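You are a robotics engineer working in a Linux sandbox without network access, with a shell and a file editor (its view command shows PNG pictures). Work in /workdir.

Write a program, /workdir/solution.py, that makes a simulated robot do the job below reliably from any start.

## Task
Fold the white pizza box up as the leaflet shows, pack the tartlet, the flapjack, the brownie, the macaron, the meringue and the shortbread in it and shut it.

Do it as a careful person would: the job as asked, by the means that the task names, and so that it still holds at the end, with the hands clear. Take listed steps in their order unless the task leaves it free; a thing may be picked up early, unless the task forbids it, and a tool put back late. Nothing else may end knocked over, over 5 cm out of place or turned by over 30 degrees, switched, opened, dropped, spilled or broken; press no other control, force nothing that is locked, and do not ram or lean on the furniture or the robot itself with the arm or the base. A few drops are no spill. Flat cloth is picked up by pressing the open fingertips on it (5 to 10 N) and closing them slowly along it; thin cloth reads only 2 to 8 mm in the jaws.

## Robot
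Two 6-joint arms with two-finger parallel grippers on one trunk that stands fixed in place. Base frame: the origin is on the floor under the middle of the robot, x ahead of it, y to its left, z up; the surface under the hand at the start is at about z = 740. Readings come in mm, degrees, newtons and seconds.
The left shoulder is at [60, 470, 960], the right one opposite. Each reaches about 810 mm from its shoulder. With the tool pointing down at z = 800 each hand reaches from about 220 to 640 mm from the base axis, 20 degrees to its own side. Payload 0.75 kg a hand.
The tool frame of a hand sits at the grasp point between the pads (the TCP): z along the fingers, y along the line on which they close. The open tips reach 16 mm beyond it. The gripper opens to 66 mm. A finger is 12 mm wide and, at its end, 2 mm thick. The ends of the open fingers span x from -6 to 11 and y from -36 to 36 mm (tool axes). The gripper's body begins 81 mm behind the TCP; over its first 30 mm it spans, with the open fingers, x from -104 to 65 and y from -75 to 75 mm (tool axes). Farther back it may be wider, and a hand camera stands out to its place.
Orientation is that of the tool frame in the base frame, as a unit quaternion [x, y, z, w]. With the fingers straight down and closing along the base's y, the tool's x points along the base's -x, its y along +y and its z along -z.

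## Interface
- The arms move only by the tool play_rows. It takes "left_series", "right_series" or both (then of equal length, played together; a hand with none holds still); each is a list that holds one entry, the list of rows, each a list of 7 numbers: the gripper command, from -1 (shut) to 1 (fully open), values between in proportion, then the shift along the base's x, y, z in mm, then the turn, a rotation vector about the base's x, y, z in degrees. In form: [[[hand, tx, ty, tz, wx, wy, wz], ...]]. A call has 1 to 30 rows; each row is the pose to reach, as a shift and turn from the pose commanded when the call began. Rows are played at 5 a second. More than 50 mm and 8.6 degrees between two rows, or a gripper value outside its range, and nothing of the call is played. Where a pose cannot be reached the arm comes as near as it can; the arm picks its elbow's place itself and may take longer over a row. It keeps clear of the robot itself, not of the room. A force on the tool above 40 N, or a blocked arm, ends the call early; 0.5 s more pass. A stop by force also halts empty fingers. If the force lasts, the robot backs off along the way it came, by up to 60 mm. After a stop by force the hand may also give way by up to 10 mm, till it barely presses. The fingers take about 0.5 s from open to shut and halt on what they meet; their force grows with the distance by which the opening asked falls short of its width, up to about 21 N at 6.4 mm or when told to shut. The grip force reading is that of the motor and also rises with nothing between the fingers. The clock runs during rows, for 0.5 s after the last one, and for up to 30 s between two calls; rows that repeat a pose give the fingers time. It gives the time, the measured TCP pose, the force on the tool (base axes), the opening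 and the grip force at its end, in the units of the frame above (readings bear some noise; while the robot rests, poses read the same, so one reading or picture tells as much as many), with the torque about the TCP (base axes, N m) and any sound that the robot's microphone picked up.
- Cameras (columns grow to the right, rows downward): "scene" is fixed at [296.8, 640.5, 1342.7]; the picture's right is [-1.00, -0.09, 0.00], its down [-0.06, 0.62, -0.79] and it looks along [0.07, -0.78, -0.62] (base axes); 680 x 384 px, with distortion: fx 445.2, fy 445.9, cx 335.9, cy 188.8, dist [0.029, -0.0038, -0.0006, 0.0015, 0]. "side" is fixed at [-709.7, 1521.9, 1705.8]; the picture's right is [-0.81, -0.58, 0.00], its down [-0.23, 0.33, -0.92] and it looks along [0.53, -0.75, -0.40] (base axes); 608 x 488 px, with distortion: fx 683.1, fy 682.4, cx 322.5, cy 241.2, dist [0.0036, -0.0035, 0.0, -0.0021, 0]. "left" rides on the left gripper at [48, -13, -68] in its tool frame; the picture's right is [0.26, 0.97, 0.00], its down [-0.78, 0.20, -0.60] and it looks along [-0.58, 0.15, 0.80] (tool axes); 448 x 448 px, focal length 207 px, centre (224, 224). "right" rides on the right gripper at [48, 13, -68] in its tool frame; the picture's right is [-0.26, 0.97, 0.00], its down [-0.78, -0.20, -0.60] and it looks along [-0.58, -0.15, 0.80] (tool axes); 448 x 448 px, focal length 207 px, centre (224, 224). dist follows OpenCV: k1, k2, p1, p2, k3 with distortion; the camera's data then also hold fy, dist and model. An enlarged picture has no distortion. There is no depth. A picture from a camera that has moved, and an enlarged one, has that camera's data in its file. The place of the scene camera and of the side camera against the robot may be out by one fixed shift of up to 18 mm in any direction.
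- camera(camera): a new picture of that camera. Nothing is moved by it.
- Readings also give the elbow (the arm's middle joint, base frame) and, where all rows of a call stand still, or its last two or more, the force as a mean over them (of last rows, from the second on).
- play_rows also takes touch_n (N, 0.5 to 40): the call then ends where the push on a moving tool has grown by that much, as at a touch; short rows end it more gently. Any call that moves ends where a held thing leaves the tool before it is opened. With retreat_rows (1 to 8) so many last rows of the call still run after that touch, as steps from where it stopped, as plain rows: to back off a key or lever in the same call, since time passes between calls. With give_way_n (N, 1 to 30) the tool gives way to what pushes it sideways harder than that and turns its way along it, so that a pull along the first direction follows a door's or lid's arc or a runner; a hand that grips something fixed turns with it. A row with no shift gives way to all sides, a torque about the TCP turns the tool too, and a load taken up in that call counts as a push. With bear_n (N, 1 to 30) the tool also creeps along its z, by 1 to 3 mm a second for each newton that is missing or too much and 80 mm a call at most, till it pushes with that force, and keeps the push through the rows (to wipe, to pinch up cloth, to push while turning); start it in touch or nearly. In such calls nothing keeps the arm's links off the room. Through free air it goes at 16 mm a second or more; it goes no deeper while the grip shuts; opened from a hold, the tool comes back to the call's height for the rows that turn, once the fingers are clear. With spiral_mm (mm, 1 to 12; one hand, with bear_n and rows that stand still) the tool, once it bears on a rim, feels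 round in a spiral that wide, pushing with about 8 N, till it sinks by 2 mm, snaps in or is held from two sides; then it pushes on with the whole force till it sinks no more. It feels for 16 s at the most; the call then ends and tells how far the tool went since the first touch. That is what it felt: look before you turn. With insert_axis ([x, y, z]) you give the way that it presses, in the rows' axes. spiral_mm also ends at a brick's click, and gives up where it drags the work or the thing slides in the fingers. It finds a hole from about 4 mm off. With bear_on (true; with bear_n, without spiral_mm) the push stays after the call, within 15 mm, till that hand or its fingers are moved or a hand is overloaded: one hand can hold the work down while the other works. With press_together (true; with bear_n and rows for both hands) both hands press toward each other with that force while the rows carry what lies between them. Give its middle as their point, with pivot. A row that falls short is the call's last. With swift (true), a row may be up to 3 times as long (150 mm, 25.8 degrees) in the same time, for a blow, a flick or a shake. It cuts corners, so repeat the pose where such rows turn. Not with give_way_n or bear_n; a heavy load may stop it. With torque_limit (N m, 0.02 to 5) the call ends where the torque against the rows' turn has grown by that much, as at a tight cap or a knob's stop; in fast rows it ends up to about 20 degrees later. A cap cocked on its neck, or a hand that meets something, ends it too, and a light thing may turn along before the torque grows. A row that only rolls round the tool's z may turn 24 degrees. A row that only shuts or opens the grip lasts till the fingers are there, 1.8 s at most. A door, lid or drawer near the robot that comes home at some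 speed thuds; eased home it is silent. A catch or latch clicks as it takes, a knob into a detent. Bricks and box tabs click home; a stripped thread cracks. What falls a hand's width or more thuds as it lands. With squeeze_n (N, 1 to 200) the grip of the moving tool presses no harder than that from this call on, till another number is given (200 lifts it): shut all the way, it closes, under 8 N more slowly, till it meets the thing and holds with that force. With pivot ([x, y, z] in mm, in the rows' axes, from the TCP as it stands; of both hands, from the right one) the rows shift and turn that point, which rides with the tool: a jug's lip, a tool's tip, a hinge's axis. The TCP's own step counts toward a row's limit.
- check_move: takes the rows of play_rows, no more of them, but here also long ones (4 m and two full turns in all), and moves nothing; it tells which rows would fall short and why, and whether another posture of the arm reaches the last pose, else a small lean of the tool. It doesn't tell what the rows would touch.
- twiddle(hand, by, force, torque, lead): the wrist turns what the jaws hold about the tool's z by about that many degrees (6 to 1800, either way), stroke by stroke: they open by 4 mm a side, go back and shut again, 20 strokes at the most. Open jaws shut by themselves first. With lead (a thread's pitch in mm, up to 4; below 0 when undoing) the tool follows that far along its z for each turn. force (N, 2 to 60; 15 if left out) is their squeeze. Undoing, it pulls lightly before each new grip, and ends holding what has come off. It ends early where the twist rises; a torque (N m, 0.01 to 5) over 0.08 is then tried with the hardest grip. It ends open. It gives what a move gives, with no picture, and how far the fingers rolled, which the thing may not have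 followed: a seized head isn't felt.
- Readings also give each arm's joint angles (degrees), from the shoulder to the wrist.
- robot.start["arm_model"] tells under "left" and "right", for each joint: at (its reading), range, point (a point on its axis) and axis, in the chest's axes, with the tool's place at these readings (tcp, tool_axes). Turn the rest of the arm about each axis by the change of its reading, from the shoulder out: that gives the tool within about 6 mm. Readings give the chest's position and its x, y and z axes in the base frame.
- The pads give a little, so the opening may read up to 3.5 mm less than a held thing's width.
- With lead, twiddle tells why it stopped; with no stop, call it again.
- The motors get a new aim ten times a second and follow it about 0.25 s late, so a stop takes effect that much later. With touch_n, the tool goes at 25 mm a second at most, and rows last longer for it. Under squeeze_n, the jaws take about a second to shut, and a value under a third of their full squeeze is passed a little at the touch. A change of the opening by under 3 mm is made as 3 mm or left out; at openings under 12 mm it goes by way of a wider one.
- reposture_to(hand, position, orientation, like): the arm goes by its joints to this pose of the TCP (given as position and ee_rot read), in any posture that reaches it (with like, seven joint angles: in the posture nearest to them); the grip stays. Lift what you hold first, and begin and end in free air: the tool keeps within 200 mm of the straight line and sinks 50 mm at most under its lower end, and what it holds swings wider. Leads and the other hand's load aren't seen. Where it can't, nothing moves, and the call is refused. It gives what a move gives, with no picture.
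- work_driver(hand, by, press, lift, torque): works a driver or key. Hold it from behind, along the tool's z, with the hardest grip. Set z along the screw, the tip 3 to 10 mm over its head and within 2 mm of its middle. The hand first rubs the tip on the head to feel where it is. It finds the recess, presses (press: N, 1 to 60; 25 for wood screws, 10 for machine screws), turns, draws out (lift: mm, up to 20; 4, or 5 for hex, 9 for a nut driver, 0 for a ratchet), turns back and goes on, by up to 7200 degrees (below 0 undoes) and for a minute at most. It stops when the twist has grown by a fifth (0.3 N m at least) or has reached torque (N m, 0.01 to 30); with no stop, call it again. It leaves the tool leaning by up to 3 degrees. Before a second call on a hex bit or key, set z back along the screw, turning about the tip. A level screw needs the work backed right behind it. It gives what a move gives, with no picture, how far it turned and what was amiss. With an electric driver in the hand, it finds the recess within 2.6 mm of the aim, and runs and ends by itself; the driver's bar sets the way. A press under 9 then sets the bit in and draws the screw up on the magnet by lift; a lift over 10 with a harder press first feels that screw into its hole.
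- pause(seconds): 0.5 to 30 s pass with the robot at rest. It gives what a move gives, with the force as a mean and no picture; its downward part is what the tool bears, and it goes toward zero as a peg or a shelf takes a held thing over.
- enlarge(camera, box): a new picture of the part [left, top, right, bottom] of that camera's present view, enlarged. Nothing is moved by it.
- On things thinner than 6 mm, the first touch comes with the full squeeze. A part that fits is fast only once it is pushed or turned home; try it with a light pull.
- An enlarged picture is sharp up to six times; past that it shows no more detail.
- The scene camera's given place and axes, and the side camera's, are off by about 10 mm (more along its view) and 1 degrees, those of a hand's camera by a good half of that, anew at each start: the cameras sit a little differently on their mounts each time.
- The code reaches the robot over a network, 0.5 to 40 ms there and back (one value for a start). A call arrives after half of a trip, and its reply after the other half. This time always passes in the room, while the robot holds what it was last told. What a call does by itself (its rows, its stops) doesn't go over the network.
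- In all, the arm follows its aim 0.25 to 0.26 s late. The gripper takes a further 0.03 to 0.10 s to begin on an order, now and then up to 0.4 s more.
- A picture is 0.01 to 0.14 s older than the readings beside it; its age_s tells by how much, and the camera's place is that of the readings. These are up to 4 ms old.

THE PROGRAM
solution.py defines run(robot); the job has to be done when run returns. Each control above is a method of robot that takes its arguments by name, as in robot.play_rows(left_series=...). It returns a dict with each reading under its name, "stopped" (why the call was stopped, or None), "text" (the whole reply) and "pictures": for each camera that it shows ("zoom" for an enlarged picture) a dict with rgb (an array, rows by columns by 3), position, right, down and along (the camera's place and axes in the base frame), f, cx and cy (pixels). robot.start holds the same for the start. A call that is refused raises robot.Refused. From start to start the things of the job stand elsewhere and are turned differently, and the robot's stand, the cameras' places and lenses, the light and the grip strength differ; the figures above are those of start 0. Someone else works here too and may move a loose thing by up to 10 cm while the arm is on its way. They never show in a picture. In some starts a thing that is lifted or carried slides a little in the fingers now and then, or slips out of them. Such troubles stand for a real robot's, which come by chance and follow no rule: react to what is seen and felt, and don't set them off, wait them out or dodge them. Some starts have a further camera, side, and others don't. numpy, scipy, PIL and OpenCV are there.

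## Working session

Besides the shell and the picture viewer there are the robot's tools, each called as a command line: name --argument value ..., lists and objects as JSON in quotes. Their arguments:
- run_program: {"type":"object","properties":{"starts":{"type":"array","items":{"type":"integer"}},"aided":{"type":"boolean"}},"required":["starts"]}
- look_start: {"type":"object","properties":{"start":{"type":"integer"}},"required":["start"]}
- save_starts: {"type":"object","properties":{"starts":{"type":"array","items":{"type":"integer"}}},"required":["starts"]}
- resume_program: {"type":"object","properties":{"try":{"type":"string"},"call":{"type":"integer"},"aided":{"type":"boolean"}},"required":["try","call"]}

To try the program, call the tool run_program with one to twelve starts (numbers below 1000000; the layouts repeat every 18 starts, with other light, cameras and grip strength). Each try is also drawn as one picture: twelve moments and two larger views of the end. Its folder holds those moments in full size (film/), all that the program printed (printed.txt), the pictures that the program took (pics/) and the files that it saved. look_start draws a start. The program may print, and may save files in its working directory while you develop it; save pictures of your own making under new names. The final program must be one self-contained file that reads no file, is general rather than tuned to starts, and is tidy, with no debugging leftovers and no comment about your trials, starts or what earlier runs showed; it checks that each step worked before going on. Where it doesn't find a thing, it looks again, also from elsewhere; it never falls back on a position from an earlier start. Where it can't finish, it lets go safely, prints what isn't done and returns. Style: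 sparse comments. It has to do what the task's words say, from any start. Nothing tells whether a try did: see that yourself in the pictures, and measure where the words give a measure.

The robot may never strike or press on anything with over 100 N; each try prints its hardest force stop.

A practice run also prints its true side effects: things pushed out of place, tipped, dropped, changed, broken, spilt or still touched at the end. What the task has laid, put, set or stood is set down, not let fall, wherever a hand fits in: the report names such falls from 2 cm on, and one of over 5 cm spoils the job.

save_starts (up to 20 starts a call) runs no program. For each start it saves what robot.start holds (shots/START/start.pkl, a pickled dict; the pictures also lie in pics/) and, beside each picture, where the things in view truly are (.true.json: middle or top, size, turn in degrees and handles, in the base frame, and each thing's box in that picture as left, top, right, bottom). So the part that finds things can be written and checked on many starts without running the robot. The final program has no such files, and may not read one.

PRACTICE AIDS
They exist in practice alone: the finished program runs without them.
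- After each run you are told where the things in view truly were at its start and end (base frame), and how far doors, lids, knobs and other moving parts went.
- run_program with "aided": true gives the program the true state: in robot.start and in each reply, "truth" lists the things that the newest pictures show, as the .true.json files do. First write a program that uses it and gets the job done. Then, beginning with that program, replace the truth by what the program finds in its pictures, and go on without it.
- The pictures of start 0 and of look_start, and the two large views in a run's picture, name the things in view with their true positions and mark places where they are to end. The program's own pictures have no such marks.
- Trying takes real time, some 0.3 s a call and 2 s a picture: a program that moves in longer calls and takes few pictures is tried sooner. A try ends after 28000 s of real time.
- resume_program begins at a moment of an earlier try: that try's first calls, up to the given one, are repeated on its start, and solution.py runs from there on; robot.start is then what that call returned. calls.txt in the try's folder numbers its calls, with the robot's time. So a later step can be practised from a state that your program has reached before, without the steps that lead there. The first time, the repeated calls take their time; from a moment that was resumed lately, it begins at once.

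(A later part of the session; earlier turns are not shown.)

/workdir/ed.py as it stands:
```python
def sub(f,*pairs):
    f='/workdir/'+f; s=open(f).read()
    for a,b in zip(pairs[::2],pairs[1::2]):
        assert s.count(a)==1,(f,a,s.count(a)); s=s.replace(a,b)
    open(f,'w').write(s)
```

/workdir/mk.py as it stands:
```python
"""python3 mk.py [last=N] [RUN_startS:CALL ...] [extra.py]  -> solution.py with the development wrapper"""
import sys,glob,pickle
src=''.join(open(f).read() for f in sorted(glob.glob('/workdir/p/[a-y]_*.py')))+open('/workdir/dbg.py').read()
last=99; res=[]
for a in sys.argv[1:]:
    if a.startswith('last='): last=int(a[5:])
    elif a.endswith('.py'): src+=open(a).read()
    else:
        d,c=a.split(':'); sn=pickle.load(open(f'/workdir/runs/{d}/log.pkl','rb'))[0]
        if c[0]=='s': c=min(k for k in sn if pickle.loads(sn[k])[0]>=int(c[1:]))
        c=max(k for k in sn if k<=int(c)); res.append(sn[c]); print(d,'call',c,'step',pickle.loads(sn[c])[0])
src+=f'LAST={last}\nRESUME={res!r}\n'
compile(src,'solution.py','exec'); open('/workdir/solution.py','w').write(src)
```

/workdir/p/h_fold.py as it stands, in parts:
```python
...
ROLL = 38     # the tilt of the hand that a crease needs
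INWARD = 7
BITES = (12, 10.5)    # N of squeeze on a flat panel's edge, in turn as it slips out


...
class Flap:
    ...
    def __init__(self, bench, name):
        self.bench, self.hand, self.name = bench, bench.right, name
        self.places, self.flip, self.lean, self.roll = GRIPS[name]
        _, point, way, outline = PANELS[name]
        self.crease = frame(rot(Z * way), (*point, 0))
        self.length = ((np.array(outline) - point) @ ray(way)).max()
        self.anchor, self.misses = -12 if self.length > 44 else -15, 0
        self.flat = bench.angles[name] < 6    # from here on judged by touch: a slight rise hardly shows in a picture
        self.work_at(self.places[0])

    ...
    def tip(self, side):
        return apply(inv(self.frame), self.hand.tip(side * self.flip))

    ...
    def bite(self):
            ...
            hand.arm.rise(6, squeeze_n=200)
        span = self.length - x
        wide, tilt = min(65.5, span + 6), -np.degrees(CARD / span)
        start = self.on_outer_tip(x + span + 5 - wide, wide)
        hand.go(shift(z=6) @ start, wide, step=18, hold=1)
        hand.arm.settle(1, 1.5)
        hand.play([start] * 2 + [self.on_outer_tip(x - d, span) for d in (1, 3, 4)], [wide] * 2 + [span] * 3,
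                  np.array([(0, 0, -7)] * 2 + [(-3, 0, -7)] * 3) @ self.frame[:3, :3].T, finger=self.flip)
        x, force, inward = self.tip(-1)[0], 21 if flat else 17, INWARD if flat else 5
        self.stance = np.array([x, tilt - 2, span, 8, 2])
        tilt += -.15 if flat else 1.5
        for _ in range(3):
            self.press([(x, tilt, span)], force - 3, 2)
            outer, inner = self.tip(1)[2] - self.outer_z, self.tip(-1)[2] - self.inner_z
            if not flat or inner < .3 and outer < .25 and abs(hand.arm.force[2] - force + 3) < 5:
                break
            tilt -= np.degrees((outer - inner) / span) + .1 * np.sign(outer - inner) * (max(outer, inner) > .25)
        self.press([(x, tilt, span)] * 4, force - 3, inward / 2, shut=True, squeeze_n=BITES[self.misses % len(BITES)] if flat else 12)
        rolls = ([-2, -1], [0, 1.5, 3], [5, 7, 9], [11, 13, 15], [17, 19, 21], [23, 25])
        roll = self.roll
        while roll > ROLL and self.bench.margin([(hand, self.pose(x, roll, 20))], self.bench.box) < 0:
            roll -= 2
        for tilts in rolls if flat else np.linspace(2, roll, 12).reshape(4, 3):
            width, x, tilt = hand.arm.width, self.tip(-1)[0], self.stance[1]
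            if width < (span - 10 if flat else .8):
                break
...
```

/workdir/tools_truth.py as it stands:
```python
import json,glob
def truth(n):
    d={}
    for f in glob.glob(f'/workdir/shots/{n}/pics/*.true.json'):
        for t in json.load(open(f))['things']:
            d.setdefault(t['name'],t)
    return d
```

```bash
cd /workdir && python3 - <<'E'
from ed import sub
sub('p/h_fold.py',
"""INWARD = 7
BITES = (12, 10.5)    # N of squeeze on a flat panel's edge, in turn as it slips out
""",
"""# N of squeeze on a flat panel's edge and of inward push, taken in turn as the edge slips out
NEAR_BITES, FAR_BITES = ((12, 7), (12, 7), (10, 7)), ((9.5, 3), (12, 7), (10.5, 4))
""",
"""        x, force, inward = self.tip(-1)[0], 21 if flat else 17, INWARD if flat else 5
""",
"""        squeeze, inward = self.bites[self.misses % len(self.bites)] if flat else (12, 5)
        x, force = self.tip(-1)[0], 21 if flat else 17
""",
"squeeze_n=BITES[self.misses % len(BITES)] if flat else 12)","squeeze_n=squeeze)",
"""        self.anchor, self.misses = -12 if self.length > 44 else -15, 0
""",
"""        self.anchor, self.misses = -12 if self.length > 44 else -15, 0
        self.bites = FAR_BITES if 'far' in name else NEAR_BITES
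""")
E
cat p/g_bench.py p/y_run.py
```

```text
# ---------------------------------------------------------------- the bench: both arms and the box

PARKED = {'left': frame(down(), (300, 330, 1030)), 'right': frame(down(), (310, -480, 1050))}
SEARCH = [frame(rot(-Y * lean) @ down(yaw), (x, y, 1050)) for x, y, yaw, lean in
          [(330, -220, 0, 0), (330, -350, 60, 0), (350, -150, -30, 15), (330, -300, 0, 20)]]
TRAY_VIEWS = [(440, 180, 0), (460, 130, -60), (380, 220, 40), (540, 200, -30), (360, 100, -90), (480, 300, 0)]
ENOUGH, PLENTY = 6, 26    # mm of margin to go on working, and to aim for in placing the box


class Hand:
    """An arm that is moved in the box's frame."""

    def __init__(self, bench, name):
        self.bench, self.arm = bench, Arm(bench.link, name)

    @property
    def pose(self):
        return inv(self.bench.box) @ self.arm.pose

    @property
    def goal(self):
        return inv(self.bench.box) @ self.arm.goal

    def tip(self, finger):
        return apply(self.pose, Y * finger * self.arm.width / 2)

    def roll(self, T):
        return abs(self.arm.roll(self.bench.box @ T))

    def play(self, poses, openings=None, push=(0, 0, 0), **options):
        box = self.bench.box
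        return self.arm.play([box @ T for T in poses], openings, np.asarray(push) @ box[:3, :3].T, **options)

    def go(self, T, opening=None, push=(0, 0, 0), **options):
        box = self.bench.box
        return self.arm.go(box @ T, opening, push=box[:3, :3] @ push, **options)

    def clear(self, height=70):
        """Straight up, till all of the hand is that high over the table."""
        short = TABLE + height - apply(self.arm.goal, HAND)[:, 2].min()
        if short > 5:
            self.arm.rise(short, step=25)

    def headroom(self, T):
        """How high the hand has to be on its way to the pose to pass over the box."""
        points = edge_points(stacked(self.bench.angles, (0, 0, 0)), slice(None))
        way = np.linspace(apply(self.goal, -50 * Z), apply(T, -50 * Z), 12)
        near = np.linalg.norm((points - way[:, None])[..., :2], axis=-1).min(0) < 130
        return max(70, points[near, 2].max(initial=0) - TABLE + 18)

    def fly(self, T, opening=None):
        """To the pose, or to above it if it is low."""
        height = self.headroom(T)
        self.clear(height)
        self.arm.fly(self.bench.box @ shift(z=max(0, height - apply(T, HAND)[:, 2].min())) @ T, opening)

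    def visit(self, T, opening=None):
        self.fly(T, opening)
        if gap(self.goal, T)[0] > 5:
            self.go(T)

    def view(self, target, distance, roll=0, aim=18):
        """Goes to where the camera sees a point of the base frame."""
        self.fly(inv(self.bench.box) @ self.bench.room.vantage(self.arm, np.asarray(target), distance, roll=roll, aim=aim), 66)

    def press(self, T, force, opening=0):
        self.fly(T, opening)
        self.land(shift(z=9) @ T, tries=1)
        self.go(T, push=-.6 * force * Z, hold=1)
        self.go(T, push=-np.clip(1.6 * force - self.arm.force[2], .6 * force, 1.2 * force) * Z, hold=1)

    def land(self, T, opening=None, tries=2):
        self.go(T, opening, step=18)
        self.arm.settle(tries)

    def park(self):
        if gap(self.arm.goal, PARKED[self.arm.name])[0] > 20:
            self.fly(inv(self.bench.box) @ PARKED[self.arm.name])

    def back_off(self, opening=None):
        """After a stop: lets go, and leaves along the fingers and upward."""
        for _ in range(3):
            try:
                arm, opening = self.arm, self.arm.opening if opening is None else opening
                arm.grip(min(opening, arm.width + 10), 3)
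                way = steps(arm.goal, shift(z=25) @ arm.goal @ shift(z=-25), (12, 7))
                arm.play(way, np.linspace(arm.opening, opening, len(way)))
                self.clear()
                return self.arm.resync()
            except (Blocked, self.bench.link.robot.Refused):
                pass


class Bench:
    def __init__(self, robot):
        self.link = Link(robot)
        self.right, self.left = Hand(self, 'right'), Hand(self, 'left')
        self.angles, self.doubts = dict.fromkeys(NAMES[1:], 0), {}
        self.pastries, self.packed = {}, {}    # x, y and yaw: in the base frame, and in the box's
        self.pose, self.pose_doubt, self.room = np.array([400, -200, 180]), (6, 2), None
        self.seen_at = None

    @property
    def box(self):
        return on_table(self.pose)

    def other(self, hand):
        return self.left if hand is self.right else self.right

    def pause(self, seconds):
        self.link('pause', seconds=seconds)

    def find_box(self):
        arm = self.right.arm
        for T in [None] + SEARCH:
            if T is None:
                view = View(arm, self.link.robot.start['pictures']['right'])
            else:
                arm.fly(T)
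                view = arm.look()
            sighting = rough_sighting(view, None, 15)
            if sighting and (T is not None or self.room is None):
                self.pose = fit_errors([arm], [sighting], sighting.pose)[0]
                self.room = Room(self.pose)
                return
        raise Failed('the flat box was not found')

    def calibrate(self):
        """Measures each arm's errors from many views of the flat blank; begins anew if the blank was moved."""
        arms = [self.right.arm, self.left.arm]
        for _ in range(4):
            for arm in arms:
                arm.calibrate(np.zeros(18))
            self.left.park()
            self.find_box()
            sightings = []
            for hand, other, vantages in ((self.right, self.left, VANTAGES['right'][:-1]),
                                          (self.left, self.right, VANTAGES['left']),
                                          (self.right, self.left, VANTAGES['right'][-1:])):
                other.park()
                for k, (point, distance, lean, roll) in enumerate(vantages):
                    try:
                        hand.arm.fly(self.room.vantage(hand.arm, apply(self.box, (*point, 0)), distance, lean, roll),
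                                     36 if k % 2 else 66)
                    except Blocked:
                        hand.back_off()
                    sighting = rough_sighting(hand.arm.look(), self.pose, 15 if k < 3 else 6)
                    if sighting:
                        sightings.append(sighting)
                        self.pose, misfit = fit_errors(arms, sightings, self.pose)
                        if misfit.max() > 25:
                            break
                if not sightings or misfit.max() > 25:
                    break
            else:
                if min(sum(s.view.arm is arm for s in sightings) for arm in arms) > 4 and np.median(misfit) < 6:
                    return self.room.survey([s.view for s in sightings], self.pose)
        raise Failed('the arms could not be calibrated')

    def find_pastries(self, names):
        self.right.park()
        found = {}
        for x, y, roll in TRAY_VIEWS:
            self.left.view((x, y, TABLE), 360, roll, 12)
            view = self.left.arm.look()
            for name in names:
                place = None if name in found else find_pastry(view, name, (460, 180), 260)
                if place is not None:
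                    found[name] = place
            if len(found) == len(names):
                break
        for name, place in found.items():
            self.note(name, place)
        if len(found) < len(names):
            raise Failed('not found: ' + ', '.join(set(names) - set(found)))

    def note(self, name, place, packed=True):
        own = np.r_[apply(inv(self.box), (*place[:2], 0))[:2], place[2] - self.pose[2]]
        self.pastries[name] = np.array(place)
        self.packed.pop(name, None)
        if packed and abs(own[:2]).max() < 80:
            self.packed[name] = own

    def places(self):
        packed = {name: np.r_[apply(self.box, (*own[:2], 0))[:2], own[2] + self.pose[2]] for name, own in self.packed.items()}
        return {**self.pastries, **packed}

    def check_packed(self):
        """Looks into the box, and for what isn't seen there, round it."""
        missing = list(self.packed)
        for target, within in ((self.pose, 20), ((*self.room.tray[:2, 3], 0), 220)):
            self.left.view((*target[:2], TABLE), 300, aim=12)
            view = self.left.arm.look()
            for name in list(missing):
                place = find_pastry(view, name, self.places()[name] if target is self.pose else target, within)
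                if place is not None:
                    self.note(name, place)
                    missing.remove(name)
            if not missing:
                return

    def let_go(self):
        for hand in (self.left, self.right):
            hand.back_off(max(hand.arm.width + 8, 20))
        for hand in (self.left, self.right):
            try:
                hand.park()
            except Blocked:
                hand.back_off()

    def expect(self, name, angle, doubt):
        self.angles[name], self.doubts[name], self.seen_at = angle, doubt, None

    def settle(self, angles):
        """For creases that the box's own shape now fixes."""
        self.angles.update(angles)
        self.doubts = {name: doubt for name, doubt in self.doubts.items() if name not in angles}

    def glance(self, hand, otherwise=None, enough=.66):
        """Measures the box's pose and creases from where the hand is; tells whether it could.
        otherwise: the angles that are likely if the last move went wrong."""
        view, best = hand.arm.look(), None
        wide = {name: max(doubt, 8) for name, doubt in self.doubts.items()}
        for doubts, pose_doubt in ((self.doubts, self.pose_doubt), (wide, self.pose_doubt), (self.doubts, (42, 7))):
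            for change in [{}] + [otherwise] * bool(otherwise):
                sighting = Sighting(view, self.pose, {**self.angles, **change}, doubts, pose_doubt)
                if best is None or sighting.score() > best.score() + 4:
                    best = sighting
            if best.agreement() > .84:
                break
        if best.agreement() > enough:
            self.pose, self.angles, self.pose_doubt, self.seen_at = best.pose, best.angles, (6, 2), hand.arm.goal
            self.doubts = {name: np.clip(best.doubt[name], 1, doubt) for name, doubt in self.doubts.items()}
        return best.agreement() > enough

    def sight(self, hand, otherwise=None):
        """Like glance, but looks from elsewhere if the box isn't seen."""
        if self.glance(hand, otherwise):
            return
        self.other(hand).park()
        for roll, enough in ((0, .66), (70, .62), (-70, .58), (20, .52)):
            hand.view(self.box[:3, 3], 330, roll)
            if self.glance(hand, otherwise, enough):
                return
        raise Failed('the box was lost from sight')

    def ready(self, hand, lookout, needs, wishes=()):
        """Places the box so that the hands can take the poses needed, and sees it from the lookout."""
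        seen, useless = self.seen_at is hand.arm.goal and gap(hand.pose, lookout)[0] < 35, []
        for _ in range(5):
            before, grip = self.pose, self.place(needs, wishes, useless)
            if grip is None and seen:
                return
            self.other(hand).park()
            hand.visit(lookout, 65)
            self.sight(hand)
            seen = True
            if grip is not None and np.linalg.norm(self.pose - before) < 6:
                useless.append(grip)

    def margin(self, needs, boxes):
        return np.min([self.room.work_margin(hand.arm, boxes @ T) for hand, T in needs], 0)

    def grips(self):
        """Poses in which the right hand can move the box: pinching a side wall, or, without turning, pressing on the base."""
        walls = [tip_pose((x, y, 30), down(-90)) for name, x in (('near wall', 103), ('far wall', -103))
                 if self.angles[name] > 72 for y in (0, -55, 55) if y <= 0 or self.angles['back'] < 20]
        presses = [] if self.packed else [tip_pose((x, -10, CARD), down(-90)) for x in (0, -35, 35)]
        return [T for T in walls + presses if self.margin([(self.right, T)], self.box) > 0]

    def place(self, needs, wishes, useless):
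        """Moves the box if it is needed and helps; then gives the grip that it used."""
        now = min(self.margin(needs, self.box), self.room.box_margin(self.box, self.angles) + 5)
        grips = [T for T in self.grips() if all(gap(T, other)[0] > 1 for other in useless)]
        if now > ENOUGH or not grips:
            return None
        poses = np.stack(np.meshgrid(np.arange(240, 570, 10), np.arange(-420, 10, 10),
                                     np.r_[self.pose[2], np.arange(150, 206, 6)], indexing='ij'), -1).reshape(-1, 3)
        boxes = np.array([on_table(pose) for pose in poses])
        turn = abs(poses[:, 2] - self.pose[2])
        held = np.array([np.minimum(self.margin([(self.right, T)], boxes), 20) - (200 * (turn > 0) + 10) * (T[2, 3] < 10)
                         for T in grips])
        margin = np.min([self.margin(needs, boxes), self.room.box_margin(boxes, self.angles), held.max(0) + 20], 0)
        score = np.minimum(margin, PLENTY) - .02 * np.linalg.norm(poses[:, :2] - self.pose[:2], axis=1) - .08 * turn
        if wishes:
            score += .25 * np.clip(self.margin(wishes, boxes), -100, PLENTY)
        for k in np.argsort(-score)[:200]:
            grip = grips[held[:, k].argmax()]
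            route = self.route(grip, poses[k]) if margin[k] > now + 6 else None
            if route is not None:
                self.move_box(grip, route)
                return grip
        return None

    def route(self, grip, target):
        """The box's way to the target: straight, else with one corner."""
        for first in (.5, (1, 0, 0), (0, 1, 0), (0, 0, 1), (1, 1, 0), (1, 0, 1), (0, 1, 1)):
            corner = self.pose + (target - self.pose) * first
            boxes = np.array([on_table(pose) for pose in [*np.linspace(self.pose, corner, 4), *np.linspace(corner, target, 4)]])
            free, held = self.room.box_margin(boxes, self.angles), self.margin([(self.right, grip)], boxes)
            if free.min() > min(free[0], 4) - 3 and held.min() > -20:
                return corner, target
        return None

    def move_box(self, grip, route):
        hand, pressing = self.right, grip[2, 3] < 10
        self.left.park()
        hand.fly(shift(z=90) @ grip, 64 if pressing else 36)
        if self.seen_at is None or self.pose_doubt[0] > 6:
            self.sight(hand)
            hand.fly(shift(z=90) @ grip, 64 if pressing else 36)
        boxes = [self.box]
        for pose in route:
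            boxes += steps(boxes[-1], on_table(pose), (12, 2))
        ways = np.diff([box[:3, 3] for box in boxes], axis=0)
        path, pulls = [box @ grip for box in boxes[1:]], 6 * ways / (np.linalg.norm(ways, axis=1)[:, None] + 1e-3)
        try:
            if pressing:
                hand.go(shift(z=8) @ grip, step=18)
                hand.go(grip, push=-14 * Z, hold=1)
                hand.arm.play(path + path[-1:], push=np.r_[pulls, pulls[-1:]] - 14 * Z)
                hand.arm.rise(8, hold=1)
            else:
                hand.land(grip, tries=1)
                hand.arm.grip(0, 4)
                hand.arm.play(path + path[-1:])
                hand.arm.grip(30, 3)
        except Blocked:
            hand.back_off(36)
        self.pose, self.pose_doubt, self.seen_at = route[-1], (20, 4), None
        hand.clear()


# ---------------------------------------------------------------- the job

EARS = ['near front ear', 'far front ear', 'far back ear', 'near back ear']


def needs_of(parts):
    return [need for part in parts for need in part.needs]


def look_round(bench):
    bench.calibrate()
    bench.find_pastries(list(PASTRIES))
    bench.room.set_tray(bench.pastries.values())


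def fold_flaps(bench, names, wishes):
    """The one that is best in reach first."""
    flaps = [Flap(bench, name) for name in names]
    while flaps:
        flap = max(flaps, key=lambda flap: min(bench.margin(flap.needs, bench.box), PLENTY))
        flaps.remove(flap)
        flap.fold(needs_of(flaps) or wishes)


def raise_sides(bench):
    fold_flaps(bench, ['near wall', 'far wall'], needs_of(Ear(bench, name) for name in EARS))


def fold_ears(bench):
    for k, name in enumerate(EARS):
        Ear(bench, name).fold(needs_of(Ear(bench, later) for later in EARS[k:]))
    for name, side in (('near wall', 1), ('far wall', -1)):    # the ears have pushed these outward: a pinch rights them
        grips = [T for T in bench.grips() if side * T[0, 3] > 100]
        if grips:
            bench.move_box(grips[0], [bench.pose])
            bench.expect(name, 87, 3)


def fold_front(bench):
    Front(bench).fold()


def fold_lid(bench):
    fold_flaps(bench, ['near wing', 'far wing', 'flap'], Lid(bench).raise_needs)


def raise_lid(bench):
    Lid(bench).raise_up(pack_needs(bench, .5))


def pack(bench):
    for _ in range(3):
        bench.ready(bench.left, OVER_WALL, pack_needs(bench), pack_needs(bench, .3) + Lid(bench).shut_needs)
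        for name in PASTRIES:
            Packer(bench, name).pack()
        bench.check_packed()
        if len(bench.packed) == len(PASTRIES):
            return
    raise Failed('a pastry is not in the box')


def shut(bench):
    Lid(bench).shut()


STEPS = [('find the box and the pastries', look_round), ('raise the side walls', raise_sides),
         ('fold the ears in', fold_ears), ('fold and latch the front wall', fold_front),
         ('crease the wings and the flap', fold_lid), ('raise the back wall and the lid', raise_lid),
         ('pack the pastries', pack), ('shut the lid', shut)]


def attempt(bench, step):
    for _ in range(3):
        try:
            return step(bench)
        except (Blocked, bench.link.robot.Refused) as trouble:
            why = trouble
            bench.let_go()
    raise Failed(why)


def run(robot):
    bench = Bench(robot)
    for k, (_, step) in enumerate(STEPS):
        try:
            attempt(bench, step)
        except Failed as why:
            print(f'Stopped: {why}. Not done: ' + '; '.join(title for title, _ in STEPS[k:]))
            return bench.let_go()
    bench.left.park()
    bench.right.park()
    print('The box is folded, packed and shut.')
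```

```bash
cd /workdir && cat p/j_lid.py p/k_pack.py; cat dbg.py
```

```text
# ---------------------------------------------------------------- the lid

HOLD = tip_pose((10, -30, CARD + 2), rot(Y * 8) @ rot(X * 24) @ down(-105))
FROM_FRONT = rot(Y * 10) @ rot(X * 40) @ down(90)
ON_WALL, BEFORE_WALL = tip_pose((0, -103, 53), FROM_FRONT), tip_pose((0, -150, 95), FROM_FRONT)
BEFORE_LID = tip_pose((0, -175, 165), FROM_FRONT)
OVER_WALL = tip_pose((0, -170, 150), rot(X * 15) @ down(90))


def on_lid(panel, y, z, **angles):
    return apply(panel_frames(angles)[panel], (0, y, z))


def behind(back, lid, off=4, y=None):
    """The pose in which shut fingers push on the lid's outside: the nearer to its crease, the more that is bent."""
    point = on_lid('lid', y or np.interp(lid, (14, 35, 62), (335, 290, 215)), -off, back=back, lid=lid)
    return tip_pose(np.maximum(point, (0, -np.inf, 6)), rot(-X * np.interp(back + lid, (50, 110, 150), (46, 20, 10))) @ down(-90))


class Lid:
    """The right hand works the back wall and the lid, while the left holds the box or tucks the flap in."""

    def __init__(self, bench):
        self.bench, self.hand, self.helper = bench, bench.right, bench.left
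        self.raise_needs = [(self.helper, HOLD)] + [(self.hand, T) for T in (
            self.by_flap(0), self.by_flap(56), behind(0, 0, y=400), behind(45, 10), behind(90, 30))]
        self.shut_needs = [(self.helper, T) for T in (ON_WALL, BEFORE_WALL, BEFORE_LID)] + [(self.hand, T) for T in (
            behind(35, 10, 60), behind(88, 14), behind(90, 62), behind(90, 90))]

    def by_flap(self, back, y=377):
        flap = self.bench.angles['flap'] or 77
        return tip_pose(on_lid('flap', y, CARD / 2, back=back, flap=flap), rot(X * min(back + flap - 90, 50)) @ down(180))

    def push(self, *stations):
        """Moves the pushing fingers through pairs of angles of the back wall and the lid."""
        path = []
        for station in np.array(stations, float):
            n = int(max(1, *np.ceil(abs(station - self.station) / (4.5, 2.5))))
            path += list(np.linspace(self.station, station, n + 1)[1:])
            self.station = station
        self.hand.play([behind(*station) for station in path + path[-1:]])

    def lift_by_flap(self):
        hand = self.hand
        hand.visit(self.by_flap(0, 440), 30)
        hand.land(self.by_flap(0))
        hand.arm.grip(0, 6, 10)
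        if hand.arm.width > 1:
            hand.play([self.by_flap(back) for back in np.linspace(3, 56, 18)])
            self.bench.pause(6)
            hand.play([self.by_flap(back) for back in np.linspace(54, 36, 5)])
        hand.arm.grip(60, 3)
        hand.arm.go(hand.arm.goal @ shift(z=-60), step=15)

    def push_upright(self):
        back = max(0, self.bench.angles['back'] - 10)
        self.hand.visit(behind(0, 0, y=400), 0)
        self.hand.go(behind(back, 0), step=15)
        self.station = np.array([back, 0])
        self.push((back + 5, 8), (90, 12), (90, 30))
        self.bench.pause(8)
        self.push((90, 14), (30, 8))
        self.hand.go(behind(30, 8, 70))

    def raise_up(self, wishes):
        bench = self.bench
        for attempt in range(6):
            back = bench.angles['back']
            if back > 24:
                return
            if attempt in (1, 3):
                for name in ('far back ear', 'near back ear'):
                    bench.expect(name, 80, 3)
                    Ear(bench, name).fold(self.raise_needs)
            lookout = self.by_flap(0, 440) if back < 4.5 else tip_pose((0, 330, 200), down(-90))
            bench.ready(self.hand, shift(z=60) @ lookout, self.raise_needs, wishes)
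            try:
                self.helper.press(HOLD, 22)
                if back < 4.5:
                    self.lift_by_flap()
                    bench.expect('back', 11, 5)
                    bench.expect('lid', 1, 3)
                    self.hand.visit(tip_pose((0, 330, 200), down(-90)), 65)
                    bench.glance(self.hand)
                if bench.angles['back'] > 4.5 and bench.seen_at is not None:
                    self.push_upright()
                    bench.expect('back', 38, 8)
                    bench.expect('lid', 11, 6)
                self.helper.arm.rise(10)
            except Blocked:
                self.hand.back_off(60)
                self.helper.back_off()
                bench.expect('back', 20, 12)
                bench.expect('lid', 5, 6)
            self.hand.park()
            self.helper.visit(OVER_WALL, 65)
            bench.sight(self.helper, {'back': 6, 'lid': 12})
        raise Failed('the lid would not stay up')

    @property
    def angle(self):
        return self.bench.angles['back'] + self.bench.angles['lid'] - 90

    def lower(self):
        back, lid = self.bench.angles['back'] - 3, self.bench.angles['lid']
        self.helper.press(ON_WALL, 14 if lid < 30 else 20)
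        if lid < 30:
            self.hand.visit(behind(back, lid, 60), 0)
            self.hand.go(behind(back, lid), step=12)
            self.station = np.array([back, lid])
            self.push((88, max(14, lid + 3)), (90, 62))
        else:    # the wings jam on the ears unless the lid is left free while the back wall rises
            self.hand.visit(behind(back, 0, 32, 146), 0)
            self.hand.go(behind(back, 0, 12, 146), step=12)
            self.hand.play([behind(angle, 0, 2, 146) for angle in np.linspace(back, 94, 12)]
                           + [behind(90, angle, y=y) for angle, y in ((0, 153), (30, 156), (55, 162), (60, 175), (62, 195), (62, 215))])
            self.station = np.array([90, 62])
        self.helper.go(shift(y=-6, z=12) @ ON_WALL, hold=1)
        self.helper.go(BEFORE_WALL)
        self.helper.go(BEFORE_LID, 65)
        self.bench.expect('lid', self.station[1] - 2.5, 5)

    def bring_to(self, angle):
        for _ in range(4):
            self.push(self.station + (0, np.clip(angle - self.bench.angles['lid'], -14, 14)))
            self.bench.expect('back', 90, 1)
            self.bench.expect('lid', angle, 5)
            self.bench.glance(self.helper, enough=.55)
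            if abs(angle - self.angle) < 3:
                return
        raise Blocked('the lid does not follow')

    def on_flap(self, lid, flap):
        angles = {'back': self.bench.angles['back'], 'lid': lid + 90 - self.bench.angles['back'], 'flap': flap}
        radius = min(28, on_lid('lid', 357.4, 0, **angles)[2] - 63)
        return tip_pose(on_lid('flap', 357.4 + radius, 0, **angles) - (0, 3.9, 3.3), FROM_FRONT)

    def tuck(self):
        """Holds the flap upright and follows it down into the box."""
        lid = self.angle
        self.helper.go(BEFORE_WALL, 0)
        self.helper.land(self.on_flap(lid, 50), tries=1)
        self.helper.play([self.on_flap(lid, flap) for flap in np.linspace(55, 180 - lid, 10)], push=3 * Y)
        angles = np.linspace(lid, 81.5, int((81.5 - lid) / 4) + 2)
        for angle in angles[1:]:
            self.push(self.station + (0, angles[1] - lid))
            self.helper.go(self.on_flap(angle, 181 - angle), push=3 * Y, step=6, hold=1)
        self.helper.go(shift(y=-15, z=3) @ self.helper.goal, step=8)
        self.helper.go(BEFORE_WALL)

    def press_home(self, seconds):
        for force in (4, 8, 12):
            self.hand.go(behind(90, 90, 2), push=-force * Z, step=4, hold=1)
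        self.bench.pause(seconds)
        self.hand.go(behind(90, 78, 8), step=3)
        self.hand.go(behind(90, 90, 110))

    def shut(self):
        bench = self.bench
        home = {'back': 87.5, 'lid': 92, 'flap': 87}
        sprung = {'back': 55, 'lid': 54, 'flap': 68}
        for attempt in range(5):
            bench.ready(self.helper, OVER_WALL, self.shut_needs)
            try:
                if self.angle > 78:
                    self.hand.visit(behind(90, self.angle, 12), 0)
                else:
                    self.lower()
                    self.bring_to(71)
                    self.tuck()
                self.press_home(12 if attempt == 0 else 30)
                likely, otherwise = home, sprung
            except Blocked:
                self.helper.back_off()
                self.hand.back_off()
                likely, otherwise = sprung, home
            for (name, angle), doubt in zip(likely.items(), (1, 4, 2) if likely is home else (7, 7, 3)):
                bench.expect(name, angle, doubt)
            self.hand.park()
            self.helper.visit(OVER_WALL, 65)
            bench.sight(self.helper, otherwise)
            if self.angle > (89 if attempt == 0 else 88 if attempt < 3 else 85):
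                return
        raise Failed('the lid would not stay shut')


# ---------------------------------------------------------------- packing

SPOTS = {'tartlet': (-48, 32), 'flapjack': (24, 58), 'brownie': (47, -54),
         'macaron': (-46, -51), 'meringue': (51, 2), 'shortbread': (-1, -17)}
TILTS = np.arange(0, 41, 5)
SQUEEZE = 4.5


def hand_surface(opening):
    finger = [(x, y, -h) for h in (0, 9, 18, 27, 40, 54)
              for x in (-5.1 - .345 * h, 5.1 + .2 * h) for y in (.12 * h, 2.2 + .33 * h)]
    fingers = np.r_[finger, FINGER[6:10]] + (0, opening / 2, 0)
    body = [(x, 30, -h) for x, h in ((43, 72), (60, 78), (77, 84), (-50, 90), (-70, 97), (-88, 100), (-107, 104))]
    half = np.r_[fingers, body]
    return np.r_[half, half * (1, -1, 1)]


def pastry_outline(name):
    length, width = PASTRIES[name][:2]
    ways = ray(np.arange(0, 360, 15)).T
    radii = width / 2 if not length else 1 / (abs(ways) / (length / 2, width / 2)).max(1, keepdims=True)
    return np.c_[ways * radii, np.zeros(len(ways))]


def grasp_pose(grasp):
    """A grasp is the x and y of the pastry's middle, the z of its foot, and the hand's yaw, tilt and lean."""
    *point, yaw, tilt, lean = grasp
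    height = 3 + 5.1 * sin(tilt) + 25 * abs(sin(lean))
    R = rot(Z * yaw) @ rot(-Y * tilt) @ rot(X * lean) @ down()
    return frame(R, point + Z * height + rot(Z * yaw) @ X * 6 * sin(tilt))


class Clutter:
    """How far points are from the box's walls and from the other pastries."""
    CORNER, SIZE = np.array([150, -500]), (640, 1000)

    def __init__(self, bench, without):
        cells = np.float32(np.indices(self.SIZE).transpose(1, 2, 0) + self.CORNER + .5)
        x, y = ((cells - bench.pose[:2]) @ rot(Z * bench.pose[2])[:2, :2]).transpose(2, 0, 1)
        self.walls = np.max([np.min([98.5 - abs(x), y + 96, 100 - y], 0), abs(x) - 106, -110 - y], 0)
        self.food = np.full(self.SIZE, 99.)
        for name, place in bench.places().items():
            if name != without:
                self.food = np.minimum(self.food, beyond_outline(name, place[2], cells - place[:2]))

    def clearance(self, points, from_walls=0, top=26):
        i, j = np.moveaxis(np.clip(points[..., :2] - self.CORNER, 0, np.array(self.SIZE) - 1).astype(int), -1, 0)
        z = points[..., 2] - TABLE
        return np.minimum(np.maximum(self.walls[i, j] - from_walls, z - 53), np.maximum(self.food[i, j], z - top)).min(-1)


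class Packer:
    """Takes one pastry gently by its sides and sets it down in the box."""

    def __init__(self, bench, name):
        self.bench, self.name, self.care = bench, name, 0
        self.length, self.width = PASTRIES[name][:2]
        self.opening, self.outline = min(66, self.width + 22), pastry_outline(name)

    def picks(self, arm, clutter):
        """For each tilt, the best score and grasp."""
        x, y, yaw = self.bench.pastries[self.name]
        foot = TABLE + 4 * (self.bench.room.from_tray(np.array([x, y, TABLE])) < 0)
        bearing, surface = heading((x, y) - arm.shoulder[:2]), hand_surface(self.opening)
        rolls = wrap(yaw - bearing + np.arange(0, 360, 15 if not self.length else 90 if self.length == self.width else 180))
        for tilt in TILTS:
            grasps = np.array([(x, y, foot, bearing + roll, tilt, lean) for roll in rolls[abs(rolls) < 115]
                               for lean in (0, -5, 5, -10, 10, -15, 15)])
            T = np.array([grasp_pose(grasp) for grasp in grasps])
            score = np.minimum(np.minimum(2 * clutter.clearance(carried(T, surface)), self.bench.room.margin(arm, T, True) + 6 - self.care), 14)
            score -= .4 * abs(grasps[:, 5]) + .01 * abs(grasps[:, 3] - bearing)
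            yield score.max(), grasps[score.argmax()]

    def puts(self, arm, clutter, tilts=TILTS):
        """For each tilt, the best score and grasp for setting the pastry down."""
        spots = np.stack(np.meshgrid(np.arange(-72, 73, 3), np.arange(-72, 69, 3), [CARD]), -1).reshape(-1, 3)
        off = .04 * (len(PASTRIES) - len(self.bench.packed)) * np.linalg.norm(spots[:, :2] - SPOTS[self.name], axis=1)
        spots, surface = apply(self.bench.box, spots), hand_surface(self.width + 6)
        bearing = heading(self.bench.pose[:2] - arm.shoulder[:2])
        square = bearing + (self.bench.pose[2] - bearing + 45) % 90 - 45
        for tilt in tilts:
            best = -np.inf, None
            for yaw in square + np.arange(-45, 46, 15):
                own = clutter.clearance(spots[:, None] + self.outline @ rot(Z * yaw).T, 5) + 1
                cost = off + .3 * np.maximum(12 - own, 0)
                k = np.argsort(cost - 2 * np.minimum(own, 7))[:400]
                T = np.tile(grasp_pose((0, 0, 0, yaw, tilt, 0)), (len(k), 1, 1))
                T[:, :3, 3] += spots[k]
                free = 2 * np.minimum(own[k], clutter.clearance(carried(T, surface), -1, 18))
                score = np.minimum(np.minimum(free, self.bench.room.margin(arm, T, True) + 8 - self.care), 14) - cost[k]
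                score -= abs(yaw - square) * (.12 if self.length else .005)
                if score.max() > best[0]:
                    best = score.max(), np.r_[spots[k[score.argmax()]], yaw, tilt, 0]
            yield best

    def plan(self):
        """The hand and the grasps; the pastry may be set down a little tilted."""
        clutter, plans = Clutter(self.bench, self.name), []
        for hand, handicap in ((self.bench.left, 0), (self.bench.right, 5)):
            picks = list(self.picks(hand.arm, clutter))
            for score, put in self.puts(hand.arm, clutter):
                plans += [(other + score - handicap - .25 * abs(pick[4] - put[4]) - .04 * put[4], hand, pick, put)
                          for other, pick in picks if abs(pick[4] - put[4]) <= 20]
            best = max(plans, key=lambda plan: plan[0])
            if best[0] > 16:
                break
        if best[0] < -25 - 2 * self.care:
            raise Failed(f'the {self.name} is out of reach')
        _, self.hand, self.pick, self.put = best

    def locate(self):
        """Finds the pastry anew: near where it was, else anywhere."""
        bench, near = self.bench, self.bench.places()[self.name]
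        bench.right.park()
        for roll in (0, 60, -60):
            bench.left.view((*near[:2], TABLE), 290, roll, 12)
            place = find_pastry(bench.left.arm.look(), self.name, near, 110)
            if place is not None:
                return bench.note(self.name, place)
        bench.find_pastries([self.name])

    def take(self):
        """Tells whether the pastry is in the fingers."""
        bench = self.bench
        self.plan()
        hand, arm = self.hand, self.hand.arm
        bench.other(hand).park()
        hand.visit(inv(bench.box) @ shift(z=95) @ grasp_pose(self.pick), 66)
        place = find_pastry(arm.look(), self.name, self.pick, 15)
        if place is None or np.linalg.norm(place[:2] - self.pick[:2]) > 20:
            return False
        self.pick[:2] = bench.pastries[self.name][:2] = place[:2]
        if self.length > self.width:
            self.pick[3] += (place[2] - self.pick[3] + 90) % 180 - 90
        T = grasp_pose(self.pick)
        arm.go(shift(z=25) @ T, self.opening, step=25)
        arm.settle(2, 1.5)
        arm.go(T, step=8)
        arm.settle(1, 1.5)
        arm.grip(0, 9, SQUEEZE)
        if -10 < arm.width - self.width < 7:
            return True
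        arm.grip(66, 3)
        arm.rise(50, step=15)
        return False

    def carry(self, start, end):
        """From grasp to grasp, no higher than needed; stays above the last."""
        clutter, surface = Clutter(self.bench, self.name), hand_surface(self.width)
        n = int(max(np.linalg.norm(end[:2] - start[:2]) / 18, abs(end - start)[3:].max() / 5)) + 2
        way, lifts, heights = np.linspace(start, end, n), np.arange(14, 90, 3), []
        for grasp in way:
            points = np.r_[apply(grasp_pose(grasp), surface), self.outline @ rot(Z * grasp[3]).T + grasp[:3] - 4 * Z]
            heights.append(lifts[np.argmax(clutter.clearance(points + lifts[:, None, None] * Z) > 7)])
        heights = [max(heights[max(k - 1, 0):k + 2]) for k in range(n)]
        poses = [shift(z=height) @ grasp_pose(grasp) for height, grasp in zip(heights, way)]
        self.hand.arm.go(poses[0], step=12, slips=0)
        self.hand.arm.play(poses + poses[-1:], slips=0)

    def set_down(self):
        bench, arm, start = self.bench, self.hand.arm, self.pick
        for _ in range(3):
            self.carry(start, self.put)
            start, before = self.put, (bench.pose, bench.angles)
            bench.glance(self.hand, enough=.75)
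            if np.linalg.norm(bench.pose - before[0]) < 18:    # so little of the box shows here that only a big move counts
                bench.pose, bench.angles = before
                break
            self.put = next(self.puts(arm, Clutter(bench, self.name), [self.put[4]]))[1]
        T = grasp_pose(self.put)
        arm.go(shift(z=13) @ T, step=12)
        arm.settle(2, 1.5)
        arm.go(shift(z=-1) @ T, step=4, hold=1)
        if arm.width < self.width - 12:
            raise Blocked(f'the {self.name} has slipped out')
        arm.grip(arm.width + 8, 3)
        bench.note(self.name, self.put[[0, 1, 3]])
        arm.go(shift(z=12) @ arm.goal @ shift(z=-14), step=8)
        self.hand.clear()

    def recover(self):
        """After a stop: sets the pastry down where it came from if it is still held."""
        hand, self.care = self.hand, self.care + 5
        if abs(hand.arm.width - self.width) < 12:
            try:
                hand.clear(75)
                hand.arm.go(shift(z=75) @ grasp_pose(self.pick), step=18, turn=5)
                hand.arm.go(grasp_pose(self.pick), step=8, hold=1)
            except Blocked:
                pass
        self.bench.note(self.name, np.r_[hand.arm.pose[:2, 3], 0], packed=False)
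        hand.back_off(min(66, self.width + 12))

    def pack(self):
        for _ in range(8):
            if self.name in self.bench.packed:
                return
            try:
                if self.take():
                    self.set_down()
                    continue
            except Blocked:
                self.recover()
            self.locate()
        raise Failed(f'the {self.name} could not be packed')


def pack_needs(bench, share=1):
    return [(bench.left, grasp_pose((*SPOTS[name], CARD, 105, share * tilt, 0)))
            for name, tilt in (('tartlet', 22), ('flapjack', 24), ('macaron', 16), ('brownie', 12))]


# ================================================================ development only
import pickle, time, traceback
np.set_printoptions(suppress=True, linewidth=200, precision=1)
TN = {'right side': 'near wall', 'left side': 'far wall', 'right front ear': 'near front ear', 'left front ear': 'far front ear',
      'right back ear': 'near back ear', 'left back ear': 'far back ear', 'front wall': 'front', 'wall top': 'rim', 'inner wall': 'inner',
      'back wall': 'back', 'lid': 'lid', 'right lid wing': 'near wing', 'left lid wing': 'far wing', 'lid flap': 'flap'}
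def short(n): return ''.join(w[0] for w in n.split()) + n.split()[-1][1] if ' ' in n else n
class D: n = 0; snaps = {}; looks = []; bench = None; step = 0; truth = {}; box = None; things = {}; calls = []; tb = None
def say(*a, loud=False):
    with open('log.txt', 'a') as f: print(f"#{D.n} {D.bench.link.last.get('time', 0):.0f}s", *a, file=f)
    if loud: print(f"#{D.n}", *a)
def safe(f):
    try: return f()
    except Exception as e: return 'DBG ' + repr(e)
def state():
    b = D.bench
    arms = {h.arm.name: {k: v for k, v in h.arm.__dict__.items() if k != 'link'} for h in (b.right, b.left)}
    for a in arms.values(): a['chain'] = a['chain'].__dict__
    rest = {k: v for k, v in b.__dict__.items() if k not in ('link', 'right', 'left', 'room')}
    return pickle.dumps((D.step, D.n, arms, rest, b.room and b.room.__dict__, {k: v for k, v in b.link.last.items() if k not in ('pictures', 'truth', 'arm_model')}))
def restore(robot, blob):
    D.step, D.n, arms, rest, room, last = pickle.loads(blob)
    b = Bench.__new__(Bench); b.link = Link(robot); b.link.last = last; b.__dict__.update(rest)
    b.room = None
    if room: b.room = Room.__new__(Room); b.room.__dict__.update(room)
    for n, st in arms.items():
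        h = Hand.__new__(Hand); h.bench = b; h.arm = Arm.__new__(Arm); h.arm.__dict__.update(st); h.arm.link = b.link; b.link.arms.append(h.arm)
        h.arm.chain = Chain.__new__(Chain); h.arm.chain.__dict__.update(st['chain']); setattr(b, n, h)
    return b
_call = Link.__call__
def call(self, control, **kw):
    D.n += 1; r = _call(self, control, **kw)
    for t in r.get('truth') or []:
        D.things[t['name']] = t
        if 'now' in t: D.truth[TN[t['name'][16:]]] = t['now']
    if 'right_position' in r: D.calls.append((D.n, control, {k: v for k, v in r.items() if k not in ('pictures', 'truth', 'text')}))
    if r.get('stopped'): say('STOP', r['stopped'][11:70])
    if 'out of reach' in r['text']: say('SHORT', [l for l in r['text'].split('\n') if 'out of reach' in l][0][:200])
    if 'heard' in r['text']: say([l for l in r['text'].split('\n') if 'heard' in l])
    if control == 'pause': D.snaps[D.n] = state()
    return r
Link.__call__ = call
_lose = Arm.lose
def lose(self, why):
    if not self.link.last['stopped']: say('LOST', self.name, why, self.goal[:3, 3], self.pose[:3, 3], self.joints, self.planned)
    _lose(self, why)
Arm.lose = lose
_look = Arm.look
def look(self):
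    v = _look(self); D.looks.append((D.n, self.name, v.joints, v.width, dict(D.truth), {k: t for k, t in D.things.items() if 'now' not in t})); return v
Arm.look = look
_glance = Bench.glance
_S = Sighting.__init__
def S(self, *a, **k): _S(self, *a, **k); D.sightings.append(self)
D.sightings = []
def glance(self, hand, *a, **k):
    p0, d0 = self.pose, dict(self.doubts); D.sightings = []; Sighting.__init__ = S; ok = _glance(self, hand, *a, **k); Sighting.__init__ = _S
    def tell():
        s = max(D.sightings, key=lambda s: (s.angles is self.angles, s.score())); n = len(D.sightings)
        show = [n for n in self.doubts if d0[n] > 2 or abs(s.angles[n] - D.truth.get(n, s.angles[n])) > 3]
        return ' '.join(map(str, ['see' if ok else 'BLIND', hand.arm.name[0], *s.pose.round().astype(int), 'd%.0f' % np.linalg.norm(s.pose - p0), '%.2f/%d' % (s.agreement(), s.seen.sum()) + '*' * int(n > 1),
            *['%s %.0f(%.0f)' % (short(n), s.angles[n], D.truth.get(n, np.nan)) + '?' * int(s.doubt[n] > 2.5) for n in show]]))
    say(safe(tell)); D.sightings = []; return ok
Bench.glance = glance
_move = Bench.move_box
def move_box(self, grip, target):
    say('MOVE', self.pose.round(), '->', *np.round(target), 'grip', grip[:3, 3]); _move(self, grip, target)
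Bench.move_box = move_box
def trace(cls, name, after=lambda self, r, *a: ''):
    f = getattr(cls, name)
    def g(self, *a, **k):
        r = f(self, *a, **k); say(' ', name, getattr(self, 'name', ''), safe(lambda: after(self, r, *a))); return r
    setattr(cls, name, g)
_B = Blocked.__init__
def B(self, *a): _B(self, *a); a[0].startswith(('left arm', 'right arm')) or say('BLOCKED', *a)
Blocked.__init__ = B
trace(Flap, 'feel', lambda s, r: 'level %.1f skew %.1f' % (s.level, s.skew))
trace(Flap, 'overbend', lambda s, r, top: 'top %.0f %.0f' % (top, r))
_letgo = Flap.let_go
def let_go(self): say('  bite', self.name, 'tilt %.0f w %.1f x %.1f extra %.0f' % (self.stance[1], self.hand.arm.width, self.tip(-1)[0], self.extra)); _letgo(self)
Flap.let_go = let_go
trace(Bench, 'calibrate', lambda s, r: (s.pose.round(), {k: round(float(v), 2) for k, v in s.room.__dict__.items() if 'tray' not in k and k != 'misread'}))
def tr(*names): return ' '.join('%s=%.0f' % (short(n), D.truth.get(n, np.nan)) for n in names)
def peek(): D.bench.link('camera', camera='scene') if D.bench.link.robot.start.get('truth') is not None or D.truth else 0
def food(name):
    t = [t for k, t in D.things.items() if name in k]
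    return np.r_[t[0]['centre'], t[0]['yaw']] if t else np.full(4, np.nan)
def at(hand): return (hand.pose[:3, 3], 'w%.1f' % hand.arm.width, hand.arm.force)
trace(Front, 'meet_edge', lambda s, r, f: '%d %.1f lev %.1f' % (f, r, s.level)); trace(Front, 'lift'); trace(Front, 'roll_over', lambda s, r: (s.tip, s.push)); trace(Front, 'latch', lambda s, r: s.bench.link.clicks); trace(Front, 'straddle'); trace(Front, 'close_up', lambda s, r: '%.1f' % s.hand.arm.width)
trace(Lid, 'lift_by_flap'); trace(Lid, 'push_upright'); trace(Lid, 'lower'); trace(Lid, 'tuck', lambda s, r: s.helper.pose[:3, 3]); trace(Lid, 'press_home')
trace(Packer, 'take', lambda s, r: '%s %s w%.1f pick %s true %s' % (r, s.hand.arm.name[0], s.hand.arm.width, s.pick, food(s.name)))
trace(Packer, 'set_down', lambda s, r: 'put %s' % s.put); trace(Packer, 'recover'); trace(Packer, 'locate', lambda s, r: s.bench.pastries[s.name])
trace(Bench, 'check_packed', lambda s, r: {k[:2]: (v.round().astype(int).tolist(), (food(k) - np.r_[s.pastries[k][:2], TABLE, 0]).round().tolist()) for k, v in s.packed.items()})
trace(Bench, 'find_pastries', lambda s, r, n: {k[:2]: (food(k)[:2] - v[:2]).round().tolist() for k, v in s.pastries.items()})
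def run(robot):
    if RESUME and robot.start['time'] > 0:
        key = lambda r: np.r_[r['right_position'], r['left_position']]
        blob = min(RESUME, key=lambda b: abs(key(pickle.loads(b)[-1]) - key(robot.start)).sum() + abs(pickle.loads(b)[-1]['time'] - robot.start['time']))
        D.bench = restore(robot, blob)
    else:
        D.bench = Bench(robot)
    try:
        if 'main' in globals(): main(D.bench)
        else:
            for D.step in range(D.step, min(LAST, len(STEPS))):
                say('==', STEPS[D.step][0], time.strftime('%H:%M', time.gmtime())); D.bench.pause(.5); attempt(D.bench, STEPS[D.step][1])
            D.step += 1; D.bench.pause(.5)
            if LAST > 7: D.bench.left.park(); D.bench.right.park()
            say('end', {short(k): v for k, v in D.truth.items() if abs(v) > 1}, loud=True)
    except Exception:
        say('EXC', traceback.format_exc()[-1500:]); print(D.n, STEPS[min(D.step, 7)][0], traceback.format_exc()[-220:])
    finally:
        pickle.dump((D.snaps, D.looks, D.calls), open('log.pkl', 'wb'))
```

```bash
cd /workdir && ls runs | tail -20; tail -40 runs/102_start110/log.txt | cut -c1-220
```

```text
101_start126
101_start127
101_start129
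101_start130
101_start132
101_start133
101_start137
102_start110
103_start110
103_start117
103_start118
103_start124
103_start125
103_start126
103_start127
103_start129
103_start130
103_start132
103_start133
103_start137
#1162 1676s see l 422 -235 199 d9 0.82/180* lid 50(nan)? flap 77(64)?
#1175 1698s   lower  
#1178 1701s see l 422 -234 199 d1 0.85/174 back 90(85) lid 71(75) flap 77(64)
#1190 1716s   tuck  [  -0.8 -151.    94.6]
#1196 1735s   press_home  
#1200 1739s see l 422 -237 199 d3 0.88/144* lid 92(94)
#1202 1743s end {'rim': 78.5, 'front': 89.5, 'inner': 100.5, 'ffea': 89.6, 'nfea': 89.6, 'flap': 85.5, 'nwi': 94.6, 'fwa': 88.8, 'nwa': 89.6, 'lid': 94.3, 'back': 87.5, 'nbea': 89.5, 'fbea': 89.7, 'fwi': 97.7}
```

```bash
cd /workdir && python3 mk.py && timeout 500 python3 -u dry.py 2 | tail -5
```

```text
    near wing move [ 370. -150.  186.] -> [ 375. -140.  195.] [ 380. -130.  204.] [103.   0.  30.]
    raise_lid move [ 380. -130.  204.] -> [ 380. -135.  201.] [ 380. -140.  198.] [103.   0.  30.]
    pack TIGHT [-59, -66, 1, -26] box 17
    shut move [ 380. -140.  198.] -> [ 400. -185.  198.] [ 420. -230.  198.] [103.   0.  30.]
    sim 973 s, cpu 27 s {('fold_front', 'l'): [-3, 0, 93], ('pack', 'r'): [-19, 3, 91]}
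```

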